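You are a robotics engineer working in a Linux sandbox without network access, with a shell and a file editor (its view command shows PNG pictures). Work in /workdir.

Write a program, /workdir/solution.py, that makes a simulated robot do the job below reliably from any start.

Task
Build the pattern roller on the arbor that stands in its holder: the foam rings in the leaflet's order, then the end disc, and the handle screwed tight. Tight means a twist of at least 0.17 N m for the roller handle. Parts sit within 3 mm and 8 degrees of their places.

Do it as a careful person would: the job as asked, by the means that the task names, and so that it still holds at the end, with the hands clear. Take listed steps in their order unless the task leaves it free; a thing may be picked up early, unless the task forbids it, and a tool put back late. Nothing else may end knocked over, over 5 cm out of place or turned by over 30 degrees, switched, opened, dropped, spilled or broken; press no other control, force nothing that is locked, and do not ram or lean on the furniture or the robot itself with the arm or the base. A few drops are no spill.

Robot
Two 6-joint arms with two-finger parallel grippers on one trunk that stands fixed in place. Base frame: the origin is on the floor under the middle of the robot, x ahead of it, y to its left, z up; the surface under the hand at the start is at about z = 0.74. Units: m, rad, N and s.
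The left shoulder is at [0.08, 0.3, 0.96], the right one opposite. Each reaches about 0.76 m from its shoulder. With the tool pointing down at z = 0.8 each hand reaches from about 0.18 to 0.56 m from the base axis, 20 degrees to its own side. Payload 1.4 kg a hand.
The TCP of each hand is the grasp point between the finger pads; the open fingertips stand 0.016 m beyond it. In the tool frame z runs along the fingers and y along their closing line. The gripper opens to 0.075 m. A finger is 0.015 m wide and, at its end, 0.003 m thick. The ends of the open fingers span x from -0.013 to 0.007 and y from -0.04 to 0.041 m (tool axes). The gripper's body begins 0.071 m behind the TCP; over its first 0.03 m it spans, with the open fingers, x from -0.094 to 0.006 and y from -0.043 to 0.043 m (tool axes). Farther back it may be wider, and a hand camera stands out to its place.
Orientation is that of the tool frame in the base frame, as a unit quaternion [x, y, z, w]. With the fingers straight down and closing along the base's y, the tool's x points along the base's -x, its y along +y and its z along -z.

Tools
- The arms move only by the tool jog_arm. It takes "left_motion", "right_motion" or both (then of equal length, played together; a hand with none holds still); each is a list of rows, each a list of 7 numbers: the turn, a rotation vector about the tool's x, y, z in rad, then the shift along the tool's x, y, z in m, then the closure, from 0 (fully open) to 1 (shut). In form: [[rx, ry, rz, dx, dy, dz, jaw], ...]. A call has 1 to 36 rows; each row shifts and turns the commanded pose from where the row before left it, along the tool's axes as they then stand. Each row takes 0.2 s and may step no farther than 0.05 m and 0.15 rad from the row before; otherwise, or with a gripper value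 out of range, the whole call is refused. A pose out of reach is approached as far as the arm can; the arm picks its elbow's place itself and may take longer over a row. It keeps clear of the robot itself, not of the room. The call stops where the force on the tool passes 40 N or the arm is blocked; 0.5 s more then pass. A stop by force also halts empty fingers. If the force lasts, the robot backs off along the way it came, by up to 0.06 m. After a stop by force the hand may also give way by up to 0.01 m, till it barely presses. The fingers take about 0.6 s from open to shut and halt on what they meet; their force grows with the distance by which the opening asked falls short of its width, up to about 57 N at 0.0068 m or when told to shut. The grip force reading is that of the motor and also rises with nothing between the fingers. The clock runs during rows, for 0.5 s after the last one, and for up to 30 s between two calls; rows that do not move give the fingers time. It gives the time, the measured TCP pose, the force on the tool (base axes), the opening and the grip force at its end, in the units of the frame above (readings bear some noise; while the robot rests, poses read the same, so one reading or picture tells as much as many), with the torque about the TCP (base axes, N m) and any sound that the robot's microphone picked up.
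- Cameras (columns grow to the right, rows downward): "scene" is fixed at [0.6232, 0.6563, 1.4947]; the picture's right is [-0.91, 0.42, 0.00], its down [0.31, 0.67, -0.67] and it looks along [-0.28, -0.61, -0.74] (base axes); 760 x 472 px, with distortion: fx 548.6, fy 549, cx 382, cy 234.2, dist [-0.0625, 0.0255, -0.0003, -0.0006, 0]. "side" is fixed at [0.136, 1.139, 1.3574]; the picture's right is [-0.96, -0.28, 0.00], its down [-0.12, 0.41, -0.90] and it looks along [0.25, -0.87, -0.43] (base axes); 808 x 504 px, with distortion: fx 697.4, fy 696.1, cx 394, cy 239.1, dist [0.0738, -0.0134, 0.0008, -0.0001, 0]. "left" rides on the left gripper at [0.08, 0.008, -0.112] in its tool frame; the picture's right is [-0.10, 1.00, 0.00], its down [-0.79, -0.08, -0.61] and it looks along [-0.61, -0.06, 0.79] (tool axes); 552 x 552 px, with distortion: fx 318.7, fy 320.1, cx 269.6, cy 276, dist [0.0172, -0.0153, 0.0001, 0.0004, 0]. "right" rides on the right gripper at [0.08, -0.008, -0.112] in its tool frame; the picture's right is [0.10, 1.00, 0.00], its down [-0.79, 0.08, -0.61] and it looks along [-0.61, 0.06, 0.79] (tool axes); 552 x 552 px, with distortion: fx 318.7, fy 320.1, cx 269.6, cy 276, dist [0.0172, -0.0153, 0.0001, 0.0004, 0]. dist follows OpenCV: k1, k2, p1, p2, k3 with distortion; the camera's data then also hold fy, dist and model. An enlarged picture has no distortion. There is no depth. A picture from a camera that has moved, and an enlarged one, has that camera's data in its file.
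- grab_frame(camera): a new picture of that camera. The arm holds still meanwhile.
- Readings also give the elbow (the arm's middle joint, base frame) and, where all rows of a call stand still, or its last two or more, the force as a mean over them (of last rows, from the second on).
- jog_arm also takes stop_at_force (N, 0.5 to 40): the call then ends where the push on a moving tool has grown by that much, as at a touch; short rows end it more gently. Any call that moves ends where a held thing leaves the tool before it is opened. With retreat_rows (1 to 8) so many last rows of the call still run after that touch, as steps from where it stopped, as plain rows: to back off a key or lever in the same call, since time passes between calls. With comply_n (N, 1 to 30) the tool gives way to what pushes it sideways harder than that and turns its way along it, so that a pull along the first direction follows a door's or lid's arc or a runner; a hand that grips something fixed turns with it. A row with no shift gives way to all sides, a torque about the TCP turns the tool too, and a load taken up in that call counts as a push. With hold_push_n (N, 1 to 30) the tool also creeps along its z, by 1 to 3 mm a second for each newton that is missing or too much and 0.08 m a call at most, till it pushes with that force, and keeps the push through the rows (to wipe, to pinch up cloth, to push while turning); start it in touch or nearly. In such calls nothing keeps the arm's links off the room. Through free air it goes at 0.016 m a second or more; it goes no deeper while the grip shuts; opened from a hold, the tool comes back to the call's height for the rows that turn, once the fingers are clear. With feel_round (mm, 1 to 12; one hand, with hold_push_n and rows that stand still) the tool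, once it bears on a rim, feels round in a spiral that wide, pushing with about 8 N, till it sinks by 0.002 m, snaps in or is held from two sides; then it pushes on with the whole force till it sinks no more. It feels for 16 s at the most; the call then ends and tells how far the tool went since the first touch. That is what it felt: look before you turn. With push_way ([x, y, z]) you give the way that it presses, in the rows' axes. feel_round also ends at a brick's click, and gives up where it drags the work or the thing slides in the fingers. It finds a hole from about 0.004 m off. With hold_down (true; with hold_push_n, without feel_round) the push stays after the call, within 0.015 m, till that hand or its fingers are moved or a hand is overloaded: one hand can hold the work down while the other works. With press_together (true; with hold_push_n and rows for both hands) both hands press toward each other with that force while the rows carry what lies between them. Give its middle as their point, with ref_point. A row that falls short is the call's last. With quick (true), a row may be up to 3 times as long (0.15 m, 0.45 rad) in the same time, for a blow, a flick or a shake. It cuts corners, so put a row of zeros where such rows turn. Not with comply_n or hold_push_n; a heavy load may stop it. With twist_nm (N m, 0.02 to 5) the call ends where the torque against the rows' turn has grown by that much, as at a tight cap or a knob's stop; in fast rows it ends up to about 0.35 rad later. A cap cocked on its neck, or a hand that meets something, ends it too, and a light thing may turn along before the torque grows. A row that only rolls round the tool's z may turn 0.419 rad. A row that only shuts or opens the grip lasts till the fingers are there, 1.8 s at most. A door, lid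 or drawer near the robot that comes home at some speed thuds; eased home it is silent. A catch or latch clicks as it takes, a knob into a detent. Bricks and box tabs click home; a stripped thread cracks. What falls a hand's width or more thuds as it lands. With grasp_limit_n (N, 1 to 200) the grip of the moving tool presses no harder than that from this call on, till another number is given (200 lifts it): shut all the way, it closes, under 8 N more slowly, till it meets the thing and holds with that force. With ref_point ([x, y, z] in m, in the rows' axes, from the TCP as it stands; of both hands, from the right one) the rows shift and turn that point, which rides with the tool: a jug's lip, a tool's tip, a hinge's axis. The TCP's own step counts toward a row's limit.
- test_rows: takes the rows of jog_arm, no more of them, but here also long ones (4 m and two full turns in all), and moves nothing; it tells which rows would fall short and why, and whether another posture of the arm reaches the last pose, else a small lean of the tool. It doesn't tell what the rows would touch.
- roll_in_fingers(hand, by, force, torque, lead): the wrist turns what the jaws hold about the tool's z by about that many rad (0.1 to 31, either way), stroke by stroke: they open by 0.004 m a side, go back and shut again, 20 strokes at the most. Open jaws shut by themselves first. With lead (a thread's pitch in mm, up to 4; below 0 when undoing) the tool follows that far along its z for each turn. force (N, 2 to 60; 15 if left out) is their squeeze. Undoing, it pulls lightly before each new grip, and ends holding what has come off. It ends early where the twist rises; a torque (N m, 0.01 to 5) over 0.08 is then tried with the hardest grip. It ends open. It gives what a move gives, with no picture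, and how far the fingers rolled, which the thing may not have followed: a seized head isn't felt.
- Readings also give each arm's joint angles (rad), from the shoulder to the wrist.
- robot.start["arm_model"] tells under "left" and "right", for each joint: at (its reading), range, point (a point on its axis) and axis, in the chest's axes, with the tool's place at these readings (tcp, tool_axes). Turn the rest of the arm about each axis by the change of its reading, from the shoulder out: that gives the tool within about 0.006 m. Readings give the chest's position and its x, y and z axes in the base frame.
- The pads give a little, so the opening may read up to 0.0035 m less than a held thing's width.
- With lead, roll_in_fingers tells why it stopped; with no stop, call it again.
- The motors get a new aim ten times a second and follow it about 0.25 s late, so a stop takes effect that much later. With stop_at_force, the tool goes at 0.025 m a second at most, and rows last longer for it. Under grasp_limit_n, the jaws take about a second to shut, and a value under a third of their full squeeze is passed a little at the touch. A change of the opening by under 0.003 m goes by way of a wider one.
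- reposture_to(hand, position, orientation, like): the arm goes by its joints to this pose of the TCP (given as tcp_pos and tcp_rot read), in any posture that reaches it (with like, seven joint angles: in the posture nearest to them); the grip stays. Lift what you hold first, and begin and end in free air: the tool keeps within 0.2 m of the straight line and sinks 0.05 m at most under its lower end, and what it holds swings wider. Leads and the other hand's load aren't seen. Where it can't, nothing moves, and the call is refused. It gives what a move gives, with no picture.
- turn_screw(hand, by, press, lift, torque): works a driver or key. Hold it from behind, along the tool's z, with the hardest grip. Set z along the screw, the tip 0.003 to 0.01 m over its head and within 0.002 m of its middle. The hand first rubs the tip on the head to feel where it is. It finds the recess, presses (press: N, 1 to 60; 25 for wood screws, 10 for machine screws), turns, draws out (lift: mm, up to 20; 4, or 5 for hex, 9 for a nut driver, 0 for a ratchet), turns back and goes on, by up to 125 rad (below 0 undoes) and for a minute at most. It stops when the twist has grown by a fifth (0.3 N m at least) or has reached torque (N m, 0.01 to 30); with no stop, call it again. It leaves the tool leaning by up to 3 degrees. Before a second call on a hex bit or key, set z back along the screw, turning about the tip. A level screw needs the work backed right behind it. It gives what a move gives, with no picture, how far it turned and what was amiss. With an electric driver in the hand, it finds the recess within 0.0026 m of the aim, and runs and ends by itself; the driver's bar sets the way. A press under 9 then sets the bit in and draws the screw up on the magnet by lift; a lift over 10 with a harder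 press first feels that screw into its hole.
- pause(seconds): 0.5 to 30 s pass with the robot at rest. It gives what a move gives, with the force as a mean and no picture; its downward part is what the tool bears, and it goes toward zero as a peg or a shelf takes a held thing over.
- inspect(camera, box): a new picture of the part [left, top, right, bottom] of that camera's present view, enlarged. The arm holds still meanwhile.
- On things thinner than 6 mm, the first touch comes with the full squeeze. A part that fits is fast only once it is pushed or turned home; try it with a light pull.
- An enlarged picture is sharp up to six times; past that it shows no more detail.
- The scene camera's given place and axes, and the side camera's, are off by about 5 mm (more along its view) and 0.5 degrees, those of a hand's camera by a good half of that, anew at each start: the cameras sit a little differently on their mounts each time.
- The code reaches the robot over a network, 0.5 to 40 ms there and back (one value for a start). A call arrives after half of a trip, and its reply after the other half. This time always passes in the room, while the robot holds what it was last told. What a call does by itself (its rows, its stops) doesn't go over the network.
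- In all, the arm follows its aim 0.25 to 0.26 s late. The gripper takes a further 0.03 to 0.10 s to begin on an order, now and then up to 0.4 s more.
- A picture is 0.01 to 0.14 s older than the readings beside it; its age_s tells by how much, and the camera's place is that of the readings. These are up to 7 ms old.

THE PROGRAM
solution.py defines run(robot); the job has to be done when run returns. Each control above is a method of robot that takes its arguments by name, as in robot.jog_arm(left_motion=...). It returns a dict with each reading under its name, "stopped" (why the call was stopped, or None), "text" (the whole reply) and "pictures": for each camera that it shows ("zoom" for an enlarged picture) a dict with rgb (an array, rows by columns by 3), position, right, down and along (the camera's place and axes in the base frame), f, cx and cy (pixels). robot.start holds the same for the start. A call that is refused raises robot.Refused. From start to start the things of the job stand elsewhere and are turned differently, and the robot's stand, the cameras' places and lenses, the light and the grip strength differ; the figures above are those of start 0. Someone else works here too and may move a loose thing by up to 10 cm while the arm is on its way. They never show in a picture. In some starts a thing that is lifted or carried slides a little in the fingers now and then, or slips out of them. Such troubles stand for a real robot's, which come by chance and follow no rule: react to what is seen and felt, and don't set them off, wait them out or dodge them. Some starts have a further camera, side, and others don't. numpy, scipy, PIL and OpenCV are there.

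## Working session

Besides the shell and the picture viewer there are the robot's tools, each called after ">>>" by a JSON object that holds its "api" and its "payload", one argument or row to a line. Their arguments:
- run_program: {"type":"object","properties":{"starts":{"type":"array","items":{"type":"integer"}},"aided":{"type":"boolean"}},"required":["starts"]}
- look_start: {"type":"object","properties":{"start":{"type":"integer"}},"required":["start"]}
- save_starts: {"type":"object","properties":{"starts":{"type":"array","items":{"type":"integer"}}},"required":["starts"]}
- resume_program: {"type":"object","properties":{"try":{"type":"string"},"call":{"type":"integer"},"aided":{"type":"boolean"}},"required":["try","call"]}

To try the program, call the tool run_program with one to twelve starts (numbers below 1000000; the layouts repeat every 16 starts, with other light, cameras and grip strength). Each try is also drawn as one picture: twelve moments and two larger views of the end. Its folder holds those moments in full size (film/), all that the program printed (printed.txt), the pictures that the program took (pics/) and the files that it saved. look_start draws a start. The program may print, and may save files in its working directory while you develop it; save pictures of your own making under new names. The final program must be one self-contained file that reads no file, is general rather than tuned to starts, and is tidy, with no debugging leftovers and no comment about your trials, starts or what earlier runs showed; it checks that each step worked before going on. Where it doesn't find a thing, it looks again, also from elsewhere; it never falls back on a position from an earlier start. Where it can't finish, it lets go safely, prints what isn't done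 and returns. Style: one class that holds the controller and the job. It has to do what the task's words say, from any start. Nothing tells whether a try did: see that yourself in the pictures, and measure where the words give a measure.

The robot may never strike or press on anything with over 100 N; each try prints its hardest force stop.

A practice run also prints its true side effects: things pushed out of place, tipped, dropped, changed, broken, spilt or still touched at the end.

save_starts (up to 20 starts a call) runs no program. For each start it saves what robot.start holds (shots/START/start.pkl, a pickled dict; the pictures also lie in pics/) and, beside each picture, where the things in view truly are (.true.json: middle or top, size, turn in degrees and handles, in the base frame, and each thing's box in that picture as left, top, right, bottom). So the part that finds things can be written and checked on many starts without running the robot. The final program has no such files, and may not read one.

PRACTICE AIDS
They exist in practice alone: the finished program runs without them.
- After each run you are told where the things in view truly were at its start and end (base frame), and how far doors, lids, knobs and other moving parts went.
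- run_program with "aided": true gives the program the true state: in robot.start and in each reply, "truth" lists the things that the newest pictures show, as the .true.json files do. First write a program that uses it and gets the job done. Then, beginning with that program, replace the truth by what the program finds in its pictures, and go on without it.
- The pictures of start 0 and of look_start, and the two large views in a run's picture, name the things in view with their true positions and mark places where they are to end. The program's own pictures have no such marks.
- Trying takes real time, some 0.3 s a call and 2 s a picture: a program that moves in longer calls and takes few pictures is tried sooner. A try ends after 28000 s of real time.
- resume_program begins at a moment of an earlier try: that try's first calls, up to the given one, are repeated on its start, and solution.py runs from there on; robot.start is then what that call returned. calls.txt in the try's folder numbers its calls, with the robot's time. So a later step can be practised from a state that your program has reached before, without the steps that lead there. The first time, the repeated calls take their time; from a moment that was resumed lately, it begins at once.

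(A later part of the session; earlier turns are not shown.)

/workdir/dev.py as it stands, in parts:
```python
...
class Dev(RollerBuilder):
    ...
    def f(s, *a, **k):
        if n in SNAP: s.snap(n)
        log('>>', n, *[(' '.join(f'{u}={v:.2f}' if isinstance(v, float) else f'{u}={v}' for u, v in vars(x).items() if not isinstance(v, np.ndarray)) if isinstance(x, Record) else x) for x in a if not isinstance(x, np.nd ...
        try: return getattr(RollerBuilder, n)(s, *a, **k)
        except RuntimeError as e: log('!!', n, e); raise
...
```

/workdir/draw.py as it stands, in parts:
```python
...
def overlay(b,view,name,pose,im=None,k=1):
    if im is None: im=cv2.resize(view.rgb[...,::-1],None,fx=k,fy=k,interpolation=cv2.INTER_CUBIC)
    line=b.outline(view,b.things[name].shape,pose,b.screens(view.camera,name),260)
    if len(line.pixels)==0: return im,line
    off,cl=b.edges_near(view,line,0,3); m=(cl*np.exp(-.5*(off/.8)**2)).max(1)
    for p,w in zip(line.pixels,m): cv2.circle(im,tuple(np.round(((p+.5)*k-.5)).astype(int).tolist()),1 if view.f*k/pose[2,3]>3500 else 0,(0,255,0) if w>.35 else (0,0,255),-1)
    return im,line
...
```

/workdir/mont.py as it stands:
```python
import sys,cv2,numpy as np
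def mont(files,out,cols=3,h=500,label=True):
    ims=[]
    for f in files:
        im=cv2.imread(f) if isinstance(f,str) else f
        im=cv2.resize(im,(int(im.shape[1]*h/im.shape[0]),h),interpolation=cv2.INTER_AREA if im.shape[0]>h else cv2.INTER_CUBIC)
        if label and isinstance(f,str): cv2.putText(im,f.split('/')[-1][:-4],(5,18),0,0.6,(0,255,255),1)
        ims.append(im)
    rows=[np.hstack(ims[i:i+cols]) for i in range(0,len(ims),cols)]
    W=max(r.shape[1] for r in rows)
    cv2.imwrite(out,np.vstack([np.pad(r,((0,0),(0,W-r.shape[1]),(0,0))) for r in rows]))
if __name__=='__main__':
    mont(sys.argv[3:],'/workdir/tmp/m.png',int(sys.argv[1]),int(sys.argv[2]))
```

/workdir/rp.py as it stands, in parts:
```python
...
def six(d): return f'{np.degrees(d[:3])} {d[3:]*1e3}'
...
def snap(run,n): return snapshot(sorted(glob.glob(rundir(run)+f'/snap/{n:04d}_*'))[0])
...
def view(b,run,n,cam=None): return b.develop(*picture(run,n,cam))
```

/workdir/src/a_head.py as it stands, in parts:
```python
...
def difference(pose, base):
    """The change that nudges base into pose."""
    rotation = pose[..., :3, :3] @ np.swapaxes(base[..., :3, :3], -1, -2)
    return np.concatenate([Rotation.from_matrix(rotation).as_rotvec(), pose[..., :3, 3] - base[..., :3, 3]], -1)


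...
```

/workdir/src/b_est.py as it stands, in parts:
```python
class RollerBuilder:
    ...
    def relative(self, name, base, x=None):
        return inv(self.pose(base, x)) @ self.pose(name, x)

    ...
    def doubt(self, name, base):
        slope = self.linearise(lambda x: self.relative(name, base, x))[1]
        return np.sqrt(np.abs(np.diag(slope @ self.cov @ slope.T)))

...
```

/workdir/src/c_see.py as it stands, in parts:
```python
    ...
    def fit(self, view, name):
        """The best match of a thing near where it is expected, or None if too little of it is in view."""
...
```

```bash
cd /workdir; grep -v "obs.*True\|travel\|moved rel\|search" runs/009_start0/log.txt | sed 's/  */ /g' | cut -c1-150; grep "travel.*mv \[" runs/009_start0/log.txt | sed 's/  */ /g'| tail -22; tail -5 runs/009_start0/log.txt
```

```text
[0] >> survey t=0.0 real=0 cpu=1
[0] >> hunt ['holder'] t=0.0 real=23 cpu=24
[15] >> hunt ['dotted ring 1', 'ribbed ring 1', 'diamond ring 1', 'striped ring 1', 'diamond ring 2', 'ribbed ring 2', 'dotted ring 2', 'disc', 'handl
[15] >> fetch dotted t=65.6 real=93 cpu=28
[15] >> pick cost=0.02 name=dotted ring 2 hand=left heading=-0.50 tilt=0.44 direct=True t=65.6 real=95 cpu=30
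[31] >> mount left t=97.0 real=132 cpu=31
[31] >> bring left t=97.0 real=132 cpu=31
[33] seen rel [ 1.7 -0.3 1.3] [ 2.4 3.3 222.7] F [-2.5, 2.9, -1.9] [-0.02, 0.01, 0.03] w 0.0468 14.1
[41] seen rel [-0.2 -0.3 0.2] [ 0.3 0.5 186.2] F [2.8, -1.6, 1.8] [0.03, -0.01, -0.04] w 0.0468 14.1
[42] entered rel [-0.1 -0.4 0.1] [ -1.7 -2.9 178.2] F [-0.2, 0.2, 0.8] [-0.02, -0.06, 0.0] w 0.0468 14.0
[42] TRUE dotted ring 2 [0.462, 0.099, 0.926] -180.0 0 [0.918, 0.934] est [468.4 98.1 918.1] 0.5
[43] let_go rel [-2.9 0.9 0.2] [ -3.1 -7.1 170.5] F [-0.8, 0.9, 12.1] [-0.04, -0.03, -0.06] w 0.0466 13.7
[44] TRUE dotted ring 2 [0.461, 0.099, 0.921] -179.0 15 [0.905, 0.937] est [472.6 96.6 910.5] 0.6
[46] obs left dotted ring 2: False m0.16 c0.00 o9.8 s0.82
[46] >> fetch ribbed t=126.5 real=175 cpu=32
[46] >> pick cost=0.06 name=ribbed ring 2 hand=left heading=-0.59 tilt=0.44 direct=True t=126.5 real=176 cpu=33
[54] >> mount left t=142.6 real=197 cpu=34
[54] >> bring left t=142.6 real=197 cpu=34
[56] obs left dotted ring 2: None m0.33 c0.00 o24.0 s0.45
[56] seen rel [ 0.1 -0.2 -0.2] [ -0.3 -0.6 229.3] F [-6.5, 3.2, -3.9] [-0.07, -0.05, -0.02] w 0.0466 13.5
[59] seen rel [ 0.7 -0.4 -0.0] [ -0.1 -0.4 184.4] F [0.7, -0.1, -0.7] [-0.02, -0.03, 0.03] w 0.0466 13.3
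[60] entered rel [ 1.4 -0.9 -0.1] [ -1.2 -1.7 174.6] F [0.8, -1.1, 0.3] [-0.01, -0.01, 0.01] w 0.0466 13.8
[60] TRUE ribbed ring 2 [0.461, 0.099, 0.923] 180.0 1 [0.914, 0.931] est [465.9 99.6 914.6] 0.2
[61] let_go rel [ 1.5 -0.9 -0.2] [ -1.7 -0.1 131.6] F [1.2, 0.6, 0.5] [0.01, -0.02, -0.02] w 0.0466 12.8
[62] TRUE ribbed ring 2 [0.46, 0.1, 0.835] -179.0 0 [0.827, 0.843] est [464.8 98.9 871.6] 0.0
[64] >> fetch diamond t=160.8 real=224 cpu=35
[64] >> pick cost=0.02 name=diamond ring 1 hand=left heading=0.03 tilt=0.44 direct=True t=160.8 real=226 cpu=36
[72] >> mount left t=177.5 real=248 cpu=37
[72] >> bring left t=177.5 real=248 cpu=37
[74] seen rel [-0.2 -0.1 0.0] [ -1.9 -0.1 229.3] F [-6.8, 2.2, -4.0] [-0.02, -0.05, 0.03] w 0.0464 14.4
[78] seen rel [-0.1 -0.2 -0.1] [ -0.3 0.1 186.4] F [-0.7, 0.8, -0.7] [0.02, -0.01, 0.0] w 0.0464 14.4
[79] entered rel [ 1.1 -0.8 -0.3] [ -1.7 -0.8 173.7] F [-4.3, 2.4, -2.3] [-0.03, -0.05, -0.02] w 0.0464 14.7
[79] TRUE diamond ring 1 [0.461, 0.099, 0.922] 180.0 1 [0.913, 0.931] est [466.5 98.7 913.9] -0.2
[80] let_go rel [ 1.1 -0.7 -0.3] [ -1.6 -0.9 134.5] F [1.4, 0.0, -1.0] [-0.01, 0.04, 0.0] w 0.0464 14.8
[81] TRUE diamond ring 1 [0.461, 0.1, 0.851] 180.0 0 [0.843, 0.859] est [466.6 98.8 874.6] -0.2
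[83] >> fetch striped t=197.9 real=280 cpu=38
[83] >> pick cost=0.84 name=striped ring 1 hand=right heading=1.00 tilt=0.72 direct=True t=197.9 real=281 cpu=39
[86] obs right dotted ring 1: None m0.26 c0.76 o5.2 s0.12
[93] >> mount right t=220.9 real=314 cpu=39
[93] >> bring right t=220.9 real=314 cpu=39
[95] seen rel [1.1 1.5 0.5] [ -1.9 5.3 225.6] F [-8.7, -7.6, -4.3] [-0.02, -0.02, 0.04] w 0.0464 13.8
[105] seen rel [-0.1 0.5 -0.2] [ 0.4 1.4 185.7] F [1.2, 1.2, 0.6] [0.0, 0.0, 0.01] w 0.0464 13.5
[114] seen rel [-0.1 0.4 0.1] [ 0.5 0.6 186.4] F [-1.6, -0.7, -1.7] [-0.01, -0.03, -0.04] w 0.0464 13.2
[115] entered rel [0.3 1.0 0.3] [ 0.7 1.1 177.9] F [-3.0, -3.5, -1.3] [0.01, -0.02, -0.07] w 0.0464 12.9
[115] TRUE striped ring 1 [0.459, 0.099, 0.926] 180.0 0 [0.918, 0.934] est [464.6 98.9 917.7] 0.3
[116] let_go rel [0.1 0.8 0.3] [ 0.2 1.4 134.0] F [-2.7, -1.3, -2.4] [0.06, -0.05, 0.04] w 0.0464 13.2
[117] TRUE striped ring 1 [0.46, 0.1, 0.867] 180.0 0 [0.859, 0.875] est [464.6 98.8 873.8] 0.3
[119] >> fetch diamond t=264.3 real=389 cpu=41
[119] >> pick cost=0.04 name=diamond ring 2 hand=left heading=-0.32 tilt=0.52 direct=True t=264.3 real=390 cpu=42
[129] >> mount left t=290.9 real=424 cpu=43
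[129] >> bring left t=290.9 real=424 cpu=43
[131] seen rel [-0.1 0.3 -0.5] [ -2.1 1.4 230.2] F [-0.8, 0.8, -0.7] [-0.03, -0.01, -0.04] w 0.0462 15.1
[135] seen rel [-0.0 0.1 -0.1] [ -1.4 0.0 186.6] F [-0.6, 0.4, -0.2] [0.03, 0.0, -0.01] w 0.0462 15.1
[136] entered rel [ 0.6 -0.3 -0.1] [ -2.8 -1.9 177.7] F [-4.5, 2.1, -1.5] [-0.02, -0.04, -0.04] w 0.0462 15.1
[136] TRUE diamond ring 2 [0.461, 0.098, 0.926] 180.0 0 [0.918, 0.934] est [467.2 98.3 917.8] 0.1
[137] let_go rel [ 0.6 -0.4 -0.0] [ -1.8 -1.6 138.5] F [-0.6, -0.2, -0.5] [0.0, -0.01, 0.04] w 0.0462 15.4
[138] TRUE diamond ring 2 [0.46, 0.1, 0.883] 180.0 0 [0.875, 0.891] est [467.1 99.1 878.6] 0.2
[140] >> fetch ribbed t=311.9 real=465 cpu=43
[140] >> pick cost=0.06 name=ribbed ring 1 hand=left heading=-1.61 tilt=0.44 direct=True t=311.9 real=466 cpu=44
[148] >> mount left t=327.6 real=488 cpu=45
[148] >> bring left t=327.6 real=488 cpu=45
[150] seen rel [ 0.1 -0.2 0.1] [ 1.1 -0.7 230.9] F [-4.4, 3.4, -3.7] [-0.06, -0.03, -0.05] w 0.0462 11.8
[154] seen rel [ 0.1 -0.4 0.2] [ 0.6 0.1 185.6] F [-1.1, 0.9, -1.6] [0.03, -0.01, 0.0] w 0.0462 11.0
[155] entered rel [ 1.2 -0.9 0.2] [ 0.2 -1.5 173.1] F [-1.9, 0.7, -1.6] [0.0, -0.06, 0.01] w 0.0462 12.0
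[155] TRUE ribbed ring 1 [0.461, 0.1, 0.921] -90.0 1 [0.913, 0.93] est [466.5 100.5 913.0] 90.3
[156] let_go rel [ 1.4 -1.1 0.2] [ -0.4 -1.0 151.6] F [-0.9, 0.2, -1.3] [0.01, -0.01, -0.02] w 0.0462 11.2
[157] TRUE ribbed ring 1 [0.46, 0.1, 0.899] -90.0 0 [0.891, 0.907] est [466.1 99.9 891.5] 90.3
[159] >> fetch dotted t=347.7 real=525 cpu=46
[159] >> pick cost=0.04 name=dotted ring 1 hand=left heading=0.06 tilt=0.52 direct=True t=347.7 real=526 cpu=47
[168] >> mount left t=366.0 real=550 cpu=47
[168] >> bring left t=366.0 real=550 cpu=47
[170] seen rel [-0.1 -0.1 -0.2] [ -1.0 -0.7 228.7] F [-1.9, 1.7, -3.3] [0.02, -0.06, -0.02] w 0.0462 11.1
[173] seen rel [-0.0 0.0 0.0] [ 0.1 -0.4 185.5] F [1.3, -0.6, 0.0] [0.01, 0.0, 0.04] w 0.0462 11.4
[174] entered rel [ 1.0 -0.6 0.0] [ -0.5 -1.2 173.9] F [1.6, -2.2, -0.2] [-0.02, 0.05, 0.03] w 0.0462 11.5
[174] TRUE dotted ring 1 [0.461, 0.1, 0.922] 90.0 1 [0.913, 0.931] est [466.7 100.1 913.9] 0.2
[175] let_go rel [ 1.0 -0.5 0.1] [ -0.5 -0.7 170.0] F [-3.3, 1.7, -2.9] [-0.03, -0.06, -0.01] w 0.0462 11.6
[176] TRUE dotted ring 1 [0.46, 0.1, 0.915] 90.0 0 [0.907, 0.923] est [466.2 100.1 910.0] 0.3
[178] >> fetch disc t=383.2 real=581 cpu=48
[178] >> pick cost=0.00 name=disc hand=left heading=-0.82 tilt=0.44 direct=True t=383.2 real=582 cpu=49
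[180] obs left holder: None m0.96 c0.00 o1.1 s0.13
[187] >> mount left t=401.1 real=606 cpu=50
[187] >> bring left t=401.1 real=606 cpu=50
[189] obs left ribbed ring 1: None m0.34 c1.00 o2.6 s0.36
[189] seen rel [-0.4 0.1 -0.0] [ -0.1 -1.4 231.2] F [-0.9, 0.6, -1.8] [0.03, -0.04, 0.06] w 0.0386 13.5
[199] obs left ribbed ring 1: None m0.36 c1.00 o2.8 s0.16
[199] seen rel [-0.2 -0.4 0.0] [ 0.9 0.4 212.6] F [-0.6, -0.3, -0.3] [0.02, 0.01, -0.07] w 0.0386 13.1
[201] obs left ribbed ring 1: None m0.38 c1.00 o10.3 s0.15
[201] seen rel [-0.1 -0.3 0.0] [ 0.5 0.4 212.5] F [2.4, 0.1, -0.4] [0.0, 0.02, -0.05] w 0.0386 13.2
[204] seen rel [-5.9 3.7 -0.2] [ -0.2 -0.3 212.0] F [3.5, -2.2, 1.3] [0.04, 0.04, 0.0] w 0.0384 12.4
[209] seen rel [-0.5 0.2 -0.0] [ -0.4 -0.2 211.6] F [-0.3, 0.5, -0.9] [-0.02, -0.01, -0.03] w 0.0384 12.8
[210] entered rel [ 0.6 -0.4 -0.0] [ -0.6 -0.1 202.6] F [-1.2, 1.3, -1.2] [0.0, 0.01, -0.02] w 0.0384 12.1
[210] TRUE disc [0.459, 0.1, 0.948] -8.0 1 [0.943, 0.953] est [464.6 99.6 942.7] 19.4
[211] let_go rel [ 0.6 -0.4 -0.0] [ -0.8 0.3 186.9] F [4.8, -2.2, 1.8] [0.03, 0.04, -0.03] w 0.0384 12.6
[212] TRUE disc [0.459, 0.1, 0.928] -8.0 0 [0.923, 0.933] est [464.3 99.3 927.0] 19.5
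[214] >> fetch handle t=441.6 real=679 cpu=52
[214] >> pick cost=1.45 name=handle hand=left heading=-1.60 tilt=0.72 direct=True t=441.6 real=680 cpu=53
[223] >> bring left t=460.0 real=707 cpu=54
[225] seen rel [-0.1 -0.5 -0.0] [ 0.2 1.6 229.8] F [2.9, -2.2, 0.3] [0.03, 0.03, 0.03] w 0.0237 15.6
[153] travel left 1 err [ 0.3 -0.1 -0.4 -0.3 3.4 0.1] [0.4 0.3 0.2] mv [0.0 0.0 0.0 0.0 7.4 4.9]
[155] travel left 1 err [-0.9 2.4 -4.3 -2.6 -0.4 -0.9] [ 1.6 -0.4 0.4] mv [ 0.0 29.9 0.0 -4.5 0.0 0.0]
[165] travel left 1 err [-1.0 -0.2 -1.2 -0.7 0.7 -1.3] [0.6 0.6 0.4] mv [ 0.0 -6.8 0.0 -9.5 0.0 3.3]
[174] travel left 1 err [ 0.9 -1.3 -1.4 -2.0 0.9 -0.4] [ 0.6 -0.6 1.1] mv [ 0.0 29.9 0.0 -4.8 0.0 0.0]
[175] travel left 1 err [ 0.3 -0.9 1.1 0.5 -0.0 1.6] [-0.4 -0.0 0.0] mv [ 0.1 2.1 12.4 -14.5 0.0 0.1]
[184] travel left 1 err [-1.0 -0.1 0.1 2.1 1.9 0.0] [ 0.2 0.9 -0.1] mv [ 0.0 0.0 0.0 -7.1 4.8 0.0]
[191] travel left 1 err [-0.2 0.4 -1.5 4.5 0.1 -0.0] [-0.6 0.4 0.0] mv [ 0.0 0.0 0.0 -4.3 0.0 0.0]
[192] travel left 1 err [-0.1 -0.6 1.3 -0.4 0.1 0.5] [-0.2 0.1 -0.1] mv [0.0 0.0 0.0 0.0 0.0 1.3]
[193] travel left 1 err [ 1.1 0.0 -0.0 -0.0 -0.0 -1.1] [-0.2 -0.4 0.0] mv [0.0 0.0 0.0 0.0 0.0 1.2]
[194] travel left 1 err [ 0.2 -0.0 0.1 0.1 -0.3 5.0] [-0.2 -0.3 -0.0] mv [ 0.0 0.0 0.0 0.0 0.0 -8.0]
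[195] travel left 1 err [ 0.5 -0.1 -0.3 3.9 -0.0 6.8] [-1.0 -0.1 -0.1] mv [ 0.0 0.0 0.0 -4.1 0.0 -8.7]
[196] travel left 1 err [-0.1 -1.0 0.5 -0.0 -3.2 -2.5] [-0.3 -0.3 0.3] mv [0.0 0.0 0.0 0.0 5.3 7.5]
[197] travel left 1 err [-0.6 0.1 0.1 0.0 0.2 1.7] [ 0.1 0.2 -0.1] mv [ 0.0 0.0 0.0 0.0 0.0 -6.9]
[198] travel left 1 err [-0.7 1.0 -0.6 -0.1 -0.2 -1.1] [ 0.3 0.2 -0.3] mv [0.0 0.0 0.0 0.0 0.0 4.1]
[200] travel left 1 err [ 1.5 0.9 -1.3 0.8 0.8 -6.4] [-0.0 -0.3 -0.0] mv [ 0.0 0.0 0.0 0.0 0.0 12.0]
[202] travel left 1 err [ 0.5 -10.5 -3.1 1.6 0.6 -0.6] [ 0.2 -0.3 5.4] mv [ 0.0 26.7 0.0 0.0 0.0 0.0]
[203] travel left 1 err [ 0.5 -0.2 2.1 -2.1 -0.1 3.8] [-0.2 -0.4 -0.4] mv [ 0.0 -13.6 0.0 0.0 0.0 3.1]
[206] travel left 1 err [ 1.0 -1.0 1.8 -0.2 0.0 -3.4] [-0.4 -0.2 -0.1] mv [0.0 0.0 0.0 0.0 0.0 7.3]
[207] travel left 1 err [-0.7 -1.7 2.3 -9.4 -0.2 2.7] [ 1.7 -0.6 0.4] mv [ 0.0 0.0 0.0 -4.5 0.0 -6.4]
[208] travel left 1 err [ 1.2 0.6 -1.7 -0.4 0.0 -0.1] [ 0.2 -0.7 0.2] mv [0.0 0.0 0.0 7.4 0.0 0.0]
[210] travel left 1 err [ 0.8 -0.4 -6.4 4.2 0.2 -1.4] [ 0.2 -0.4 1.8] mv [ 0.0 24.6 0.0 0.0 0.0 0.0]
[220] travel left 1 err [-0.2 -1.1 1.5 4.8 4.0 -0.2] [-1.3 0.9 -0.2] mv [ -4.1 0.0 0.0 -8.2 -17.8 0.0]
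[225]    obs left handle: True m0.72 c0.99 o0.4 s0.92
[225]    obs left dotted ring 1: True m0.50 c0.80 o3.7 s0.31
[225]    obs left disc: True m0.91 c0.57 o8.8 s0.64
[225]    obs left arbor: True m0.74 c1.00 o3.4 s0.10
[225] seen  rel [-0.1 -0.5 -0.0] [  0.2   1.6 229.8] F [2.9, -2.2, 0.3] [0.03, 0.03, 0.03] w 0.0237 15.6
```

```bash
cd /workdir && awk -F'[][]' '($2>=16&&$2<=43)||($2>=132&&$2<=136)||($2>=96&&$2<=115)' runs/009_start0/log.txt | grep "travel\|rel \|arbor" | sed 's/  */ /g' | cut -c1-170; cd runs/009_start0/dbg; python3 /workdir/mont.py 4 350 0041*ring* 0041*arbor* 0189*arbor* 0199*disc* 0201*arbor* 0204*disc* 0209*arbor* 0225*handle* 
```

```text
[16] travel left 3 err [ 9.9 -7.9 31.5 15.0 2.3 1.1] [-11.8 1.6 -6.2] mv 
[18] travel left 3 err [ 6.3 -10.0 14.0 9.3 8.1 1.4] [-5.0 0.5 0.7] mv 
[20] travel left 2 err [ 3.6 -2.0 2.5 10.8 4.8 2.8] [-3.2 0.4 -0.3] mv 
[21] travel left 1 err [ 1.9 0.6 -2.1 13.2 -0.5 0.0] [-2.8 0.4 -0.5] mv [ 0.0 0.0 0.0 -11.6 7.5 0.0]
[22] travel left 1 err [ 2.3 -2.0 12.2 -7.0 -0.1 0.1] [-2.1 -0.2 -2.2] mv [ 0.0 0.0 0.0 -10.8 6.9 0.0]
[23] travel left 1 err [ 0.5 -2.2 5.9 4.2 -2.2 -0.1] [-2.3 0.7 -0.8] mv [ 0.0 0.0 0.0 -9.2 8.2 0.0]
[24] travel left 1 err [ 0.4 1.7 0.1 3.5 -1.3 1.7] [-1.3 0.2 -1.2] mv [ 0.0 0.0 0.0 -10.3 4.4 0.0]
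[25] travel left 1 err [ 0.1 2.0 4.6 -2.2 -0.1 5.4] [-1.2 0.4 -2.4] mv [ 0.0 -4.4 0.0 0.0 0.0 -7.2]
[26] travel left 1 err [ 2.6 7.2 -5.0 3.7 14.0 3.3] [-0.2 1.0 -2.6] mv [ -7.9 -4.8 0.0 0.0 -22.7 -3.3]
[27] travel left 1 err [ 1.9 2.5 3.3 -1.6 5.4 -0.0] [-1.0 0.5 -2.2] mv [ 0.0 -4.6 0.0 0.0 -5.7 0.0]
[28] travel left 1 err [ 0.3 0.5 8.8 -6.8 0.2 -0.2] [-1.1 0.5 -2.5] mv [ 0.0 -4.1 0.0 0.0 0.0 0.0]
[30] travel left 4 err [ 1.8 30.2 29.6 -4.4 -0.2 0.5] [-10.1 5.7 -25.0] mv 
[32] travel left 3 err [-0.3 4.7 14.8 6.8 0.4 12.4] [-4.1 1.7 -6.9] mv 
[32] moved rel [ 1.4 -0.4 0.7] [ 1.8 4.6 223.0] F [-2.5, 2.9, -1.9] [-0.02, 0.01, 0.03] w 0.0468 14.1
[33] obs left arbor: True m0.81 c1.00 o8.7 s0.87
[33] seen rel [ 1.7 -0.3 1.3] [ 2.4 3.3 222.7] F [-2.5, 2.9, -1.9] [-0.02, 0.01, 0.03] w 0.0468 14.1
[34] travel left 1 err [ 2.7 13.9 -3.7 2.1 -0.8 13.3] [-0.4 -2.0 -5.1] mv 
[35] travel left 1 err [0.8 3.2 0.3 0.1 0.3 9.3] [-0.3 -0.6 -1.5] mv [ 0.0 -11.7 0.0 0.0 8.5 -11.2]
[36] travel left 2 err [ 1.7 2.2 2.8 -0.3 5.8 5.4] [-0.6 0.3 -1.8] mv 
[37] travel left 1 err [-0.4 4.8 -0.3 0.7 2.1 0.1] [ 0.1 0.6 -2.0] mv [ 0.0 -4.8 0.0 0.0 0.0 0.0]
[38] travel left 1 err [ 1.5 4.6 -0.0 0.1 1.6 -0.1] [-0.3 -0.3 -2.0] mv [ 0.0 -4.8 0.0 0.0 -3.4 0.0]
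[39] travel left 1 err [ 1.0 3.0 2.1 -1.1 1.6 1.1] [-0.4 -0.1 -1.9] mv [ 0.0 -4.6 0.0 0.0 0.0 -4.9]
[40] travel left 1 err [-0.4 0.6 -0.4 0.3 0.2 0.1] [ 0.1 0.2 -0.2] mv [ 0.0 -4.5 0.0 0.0 0.0 0.0]
[40] moved rel [-0.1 -0.4 0.0] [ 0.2 1.0 186.2] F [2.8, -1.6, 1.8] [0.03, -0.01, -0.04] w 0.0468 14.1
[41] obs left arbor: True m0.80 c1.00 o4.8 s0.21
[41] seen rel [-0.2 -0.3 0.2] [ 0.3 0.5 186.2] F [2.8, -1.6, 1.8] [0.03, -0.01, -0.04] w 0.0468 14.1
[42] travel left 1 err [ 0.9 -9.7 -1.3 -12.5 0.9 -0.2] [ 3.1 -1.9 5.4] mv [ 0.0 31.5 0.0 -4.8 0.0 0.0]
[42] entered rel [-0.1 -0.4 0.1] [ -1.7 -2.9 178.2] F [-0.2, 0.2, 0.8] [-0.02, -0.06, 0.0] w 0.0468 14.0
[43] travel left 4 err [ -1.1 -62.2 -40.5 46.2 1.9 -0.6] [ 3.7 -1.1 37.2] mv 
[43] let_go rel [-2.9 0.9 0.2] [ -3.1 -7.1 170.5] F [-0.8, 0.9, 12.1] [-0.04, -0.03, -0.06] w 0.0466 13.7
[96] travel right 1 err [ 4.6 18.1 -9.0 12.1 2.7 -0.3] [-1.9 1.1 -7.9] mv 
[97] travel right 1 err [ 4.1 14.3 0.6 0.2 2.4 0.2] [-1.2 1.4 -8.0] mv [ 0.0 -15.4 0.0 0.0 9.9 0.0]
[98] travel right 1 err [ 1.2 13.2 -1.6 1.3 -0.4 -0.1] [-0.3 0.7 -6.7] mv [ 0.0 -15.3 0.0 0.0 9.0 0.0]
[99] travel right 1 err [ 0.1 12.2 -0.1 0.1 -4.1 0.0] [-0.3 0.6 -6.4] mv [ 0.0 -12.5 0.0 0.0 4.1 0.0]
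[100] travel right 1 err [-1.4 9.6 -1.3 0.5 -0.9 -0.1] [ 0.7 -0.3 -4.7] mv [ 0.0 -12.1 0.0 0.0 4.4 0.0]
[101] travel right 1 err [-1.1 6.9 2.2 -1.8 3.0 0.2] [ 0.9 -0.7 -4.4] mv [ 0.0 -8.6 0.0 0.0 -3.3 0.0]
[102] travel right 1 err [ 1.2 2.2 -0.5 -0.2 4.5 -0.1] [ 0.2 0.1 -1.1] mv [ 0.0 -7.9 0.0 0.0 -6.2 0.0]
[103] travel right 2 err [4.2 2.7 3.4 1.2 6.9 1.1] [-1.6 0.3 -3.0] mv 
[104] travel right 1 err [-0.1 0.8 -0.8 1.2 -1.9 -1.8] [-0.2 0.1 -0.2] mv [ 0.0 -6.0 0.0 0.0 5.0 0.0]
[104] moved rel [-0.2 0.4 -0.1] [ -0.3 0.8 186.0] F [1.2, 1.2, 0.6] [0.0, 0.0, 0.01] w 0.0464 13.5
[105] obs right arbor: True m0.66 c1.00 o1.8 s0.25
[105] seen rel [-0.1 0.5 -0.2] [ 0.4 1.4 185.7] F [1.2, 1.2, 0.6] [0.0, 0.0, 0.01] w 0.0464 13.5
[106] travel right 1 err [ 1.1 -11.2 1.6 -1.3 1.2 5.7] [-0.4 0.5 5.6] mv [ 0.0 23.0 0.0 0.0 0.0 -5.3]
[107] travel right 1 err [ 1.2 -4.3 2.2 -1.8 -2.6 4.3] [-1.0 0.8 1.8] mv [ 0.0 -13.8 0.0 0.0 6.3 -4.3]
[108] travel right 1 err [ 1.0 0.4 -0.3 -0.0 -0.8 3.8] [-0.6 0.6 -0.1] mv [ 0.0 3.1 0.0 0.0 6.1 -4.9]
[109] travel right 1 err [ 0.6 -1.1 0.5 0.0 -2.6 0.1] [-0.7 0.5 0.4] mv [0.0 0.0 0.0 0.0 4.4 0.0]
[110] travel right 1 err [-0.5 0.9 -0.6 -0.1 -2.5 -0.0] [ 0.0 0.2 -0.2] mv [0.0 0.0 0.0 0.0 4.6 0.0]
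[111] travel right 1 err [ 0.2 -0.9 0.6 0.1 -1.9 3.5] [-0.5 0.3 0.3] mv [ 0.0 0.0 0.0 0.0 0.0 -3.4]
[112] travel right 1 err [ 0.4 0.0 0.2 -0.7 -0.1 2.0] [-0.2 0.3 -0.0] mv [ 0.0 0.0 0.0 0.0 0.0 -7.9]
[113] travel right 1 err [ 2.5 1.7 -2.2 0.9 1.9 1.8] [-0.6 1.0 -0.2] mv [ -8.4 0.0 0.0 0.0 -20.7 0.0]
[113] moved rel [-0.2 0.2 0.0] [ 0.2 0.8 186.6] F [-1.6, -0.7, -1.7] [-0.01, -0.03, -0.04] w 0.0464 13.2
[114] obs right arbor: True m0.69 c1.00 o2.0 s0.27
[114] seen rel [-0.1 0.4 0.1] [ 0.5 0.6 186.4] F [-1.6, -0.7, -1.7] [-0.01, -0.03, -0.04] w 0.0464 13.2
[115] travel right 1 err [ 2.0 -8.7 0.2 -1.3 1.6 2.3] [-0.4 1.0 4.7] mv [ 0.0 24.3 0.0 0.0 0.0 -5.7]
[115] entered rel [0.3 1.0 0.3] [ 0.7 1.1 177.9] F [-3.0, -3.5, -1.3] [0.01, -0.02, -0.07] w 0.0464 12.9
[132] travel left 1 err [ 3.6 -1.7 1.4 4.4 -2.6 -1.9] [-2.1 -1.3 -0.1] mv 
[133] travel left 1 err [ 1.9 -0.4 -0.2 5.8 1.2 -1.0] [-1.4 -0.0 -0.3] mv [ 0.0 0.0 0.0 -5.6 10.7 0.0]
[134] travel left 3 err [ 1.8 3.7 -6.4 2.5 2.4 3.5] [ 0.7 -0.9 0.3] mv 
[134] moved rel [ 0.0 -0.0 0.1] [ -0.9 -0.6 186.2] F [-0.6, 0.4, -0.2] [0.03, 0.0, -0.01] w 0.0462 15.1
[135] obs left arbor: True m0.80 c1.00 o4.8 s0.24
[135] seen rel [-0.0 0.1 -0.1] [ -1.4 0.0 186.6] F [-0.6, 0.4, -0.2] [0.03, 0.0, -0.01] w 0.0462 15.1
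[136] travel left 1 err [ 1.5 -6.9 -5.8 -1.7 0.5 0.6] [ 1.6 -1.4 5.0] mv [ 0.0 32.6 0.0 -5.2 0.0 0.0]
[136] entered rel [ 0.6 -0.3 -0.1] [ -2.8 -1.9 177.7] F [-4.5, 2.1, -1.5] [-0.02, -0.04, -0.04] w 0.0462 15.1[ WARN:0@0.023] global loadsave.cpp:275 findDecoder imread_('0209*arbor*'): can't open/read file: check file path/integrity
Traceback (most recent call last):
  File "/workdir/mont.py", line 13, in <module>
    mont(sys.argv[3:],'/workdir/tmp/m.png',int(sys.argv[1]),int(sys.argv[2]))
    ~~~~^^^^^^^^^^^^^^^^^^^^^^^^^^^^^^^^^^^^^^^^^^^^^^^^^^^^^^^^^^^^^^^^^^^^^
  File "/workdir/mont.py", line 6, in mont
    im=cv2.resize(im,(int(im.shape[1]*h/im.shape[0]),h),interpolation=cv2.INTER_AREA if im.shape[0]>h else cv2.INTER_CUBIC)
                          ^^^^^^^^
AttributeError: 'NoneType' object has no attribute 'shape'
```

View /workdir/tmp/m.png

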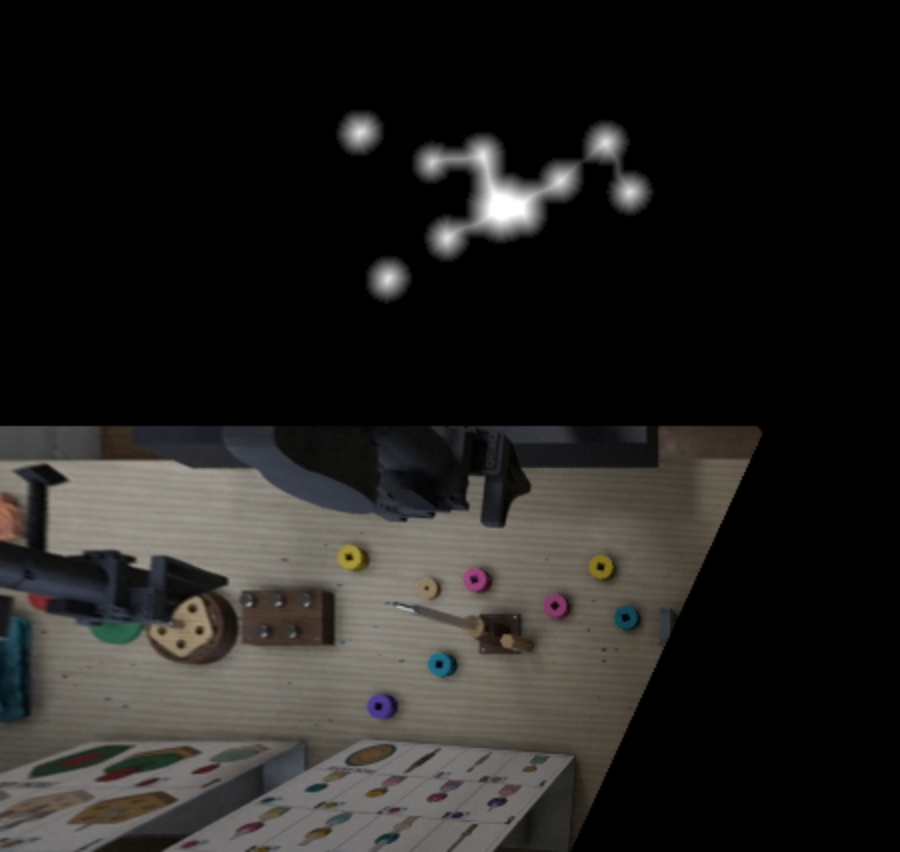

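```bash
cd /workdir && sed -i 's/mont(sys.argv\[3:\]/mont([f for f in sys.argv[3:] if __import__("os").path.exists(f)]/' mont.py; rm tmp/m.png; cd runs/009_start0/dbg; awk -F'[][]' '($2>=189&&$2<=209)' ../log.txt | grep obs; python3 /workdir/mont.py 4 350 0189*arbor* 0189*disc* 0199*disc* 0199*arbor* 0201*dotted* 0204*disc* 0225*handle* 0225*disc* 0225*arbor*
```

```text
[189]    obs left disc: True m0.90 c0.30 o0.0 s0.88
[189]    obs left ribbed ring 1: None m0.34 c1.00 o2.6 s0.36
[189]    obs left dotted ring 1: True m0.94 c1.00 o0.7 s0.67
[189]    obs left arbor: True m0.76 c1.00 o6.7 s0.15
[199]    obs left disc: True m0.93 c0.29 o0.0 s0.88
[199]    obs left ribbed ring 1: None m0.36 c1.00 o2.8 s0.16
[199]    obs left dotted ring 1: True m0.89 c1.00 o0.3 s0.61
[199]    obs left arbor: True m0.76 c1.00 o3.7 s0.05
[201]    obs left disc: True m0.90 c0.26 o0.0 s0.88
[201]    obs left ribbed ring 1: None m0.38 c1.00 o10.3 s0.15
[201]    obs left dotted ring 1: True m0.89 c1.00 o1.3 s0.62
[201]    obs left arbor: True m0.79 c1.00 o3.1 s0.05
[204]    obs left disc: True m0.89 c0.26 o29.9 s0.85
[204]    obs left ribbed ring 1: True m0.58 c1.00 o1.9 s0.26
[204]    obs left dotted ring 1: True m0.89 c1.00 o0.3 s0.60
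[209]    obs left disc: True m0.95 c0.27 o0.1 s0.84
[209]    obs left ribbed ring 1: True m0.48 c1.00 o1.4 s0.23
[209]    obs left dotted ring 1: True m0.88 c1.00 o1.4 s0.56
```

View /workdir/tmp/m.png

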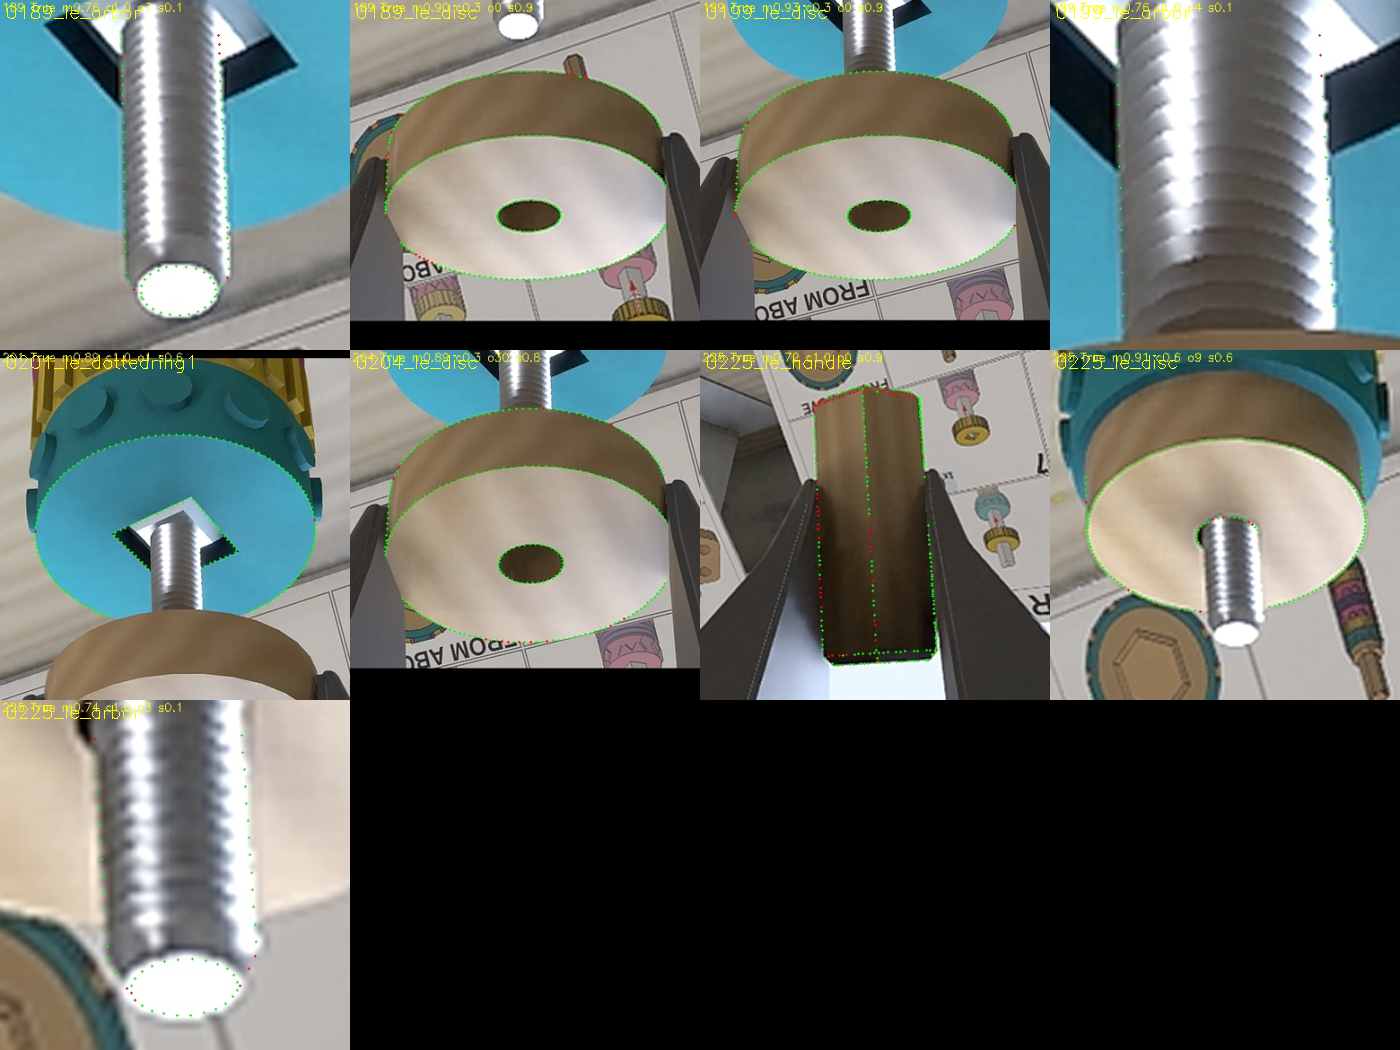

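```bash
cd /workdir && cat > t1.py <<'EOF'
from rp import *
from mont import mont
b=snap(9,225); v=view(b,9,225); f=b.fit(v,'handle'); print(six(difference(b.relative('handle','left'),b.things['handle'].pose)), b.doubt('handle','left')*1e3, b.doubt('handle','arbor')*1e3)
raw=cv2.resize(v.rgb[...,::-1],None,fx=4,fy=4,interpolation=cv2.INTER_CUBIC); raw=np.clip((raw/255.)**.7*290,0,255).astype(np.uint8)
im,line=draw.overlay(b,v,'handle',f.pose,raw.copy(),4)
lo,hi=(line.pixels.min(0)*4-60).astype(int),(line.pixels.max(0)*4+60).astype(int)
mont([raw[lo[1]:hi[1],lo[0]:hi[0]],im[lo[1]:hi[1],lo[0]:hi[0]]],'tmp/m.png',2,1000)
EOF
python3 t1.py
```

```text
[0.4 0.7 0.5] [ 0.1 -0.8  0.3] [2.5 5.9 2.6 0.2 0.1 0.2] [ 5.6  4.4 11.3  0.2  0.3  0.2]
```

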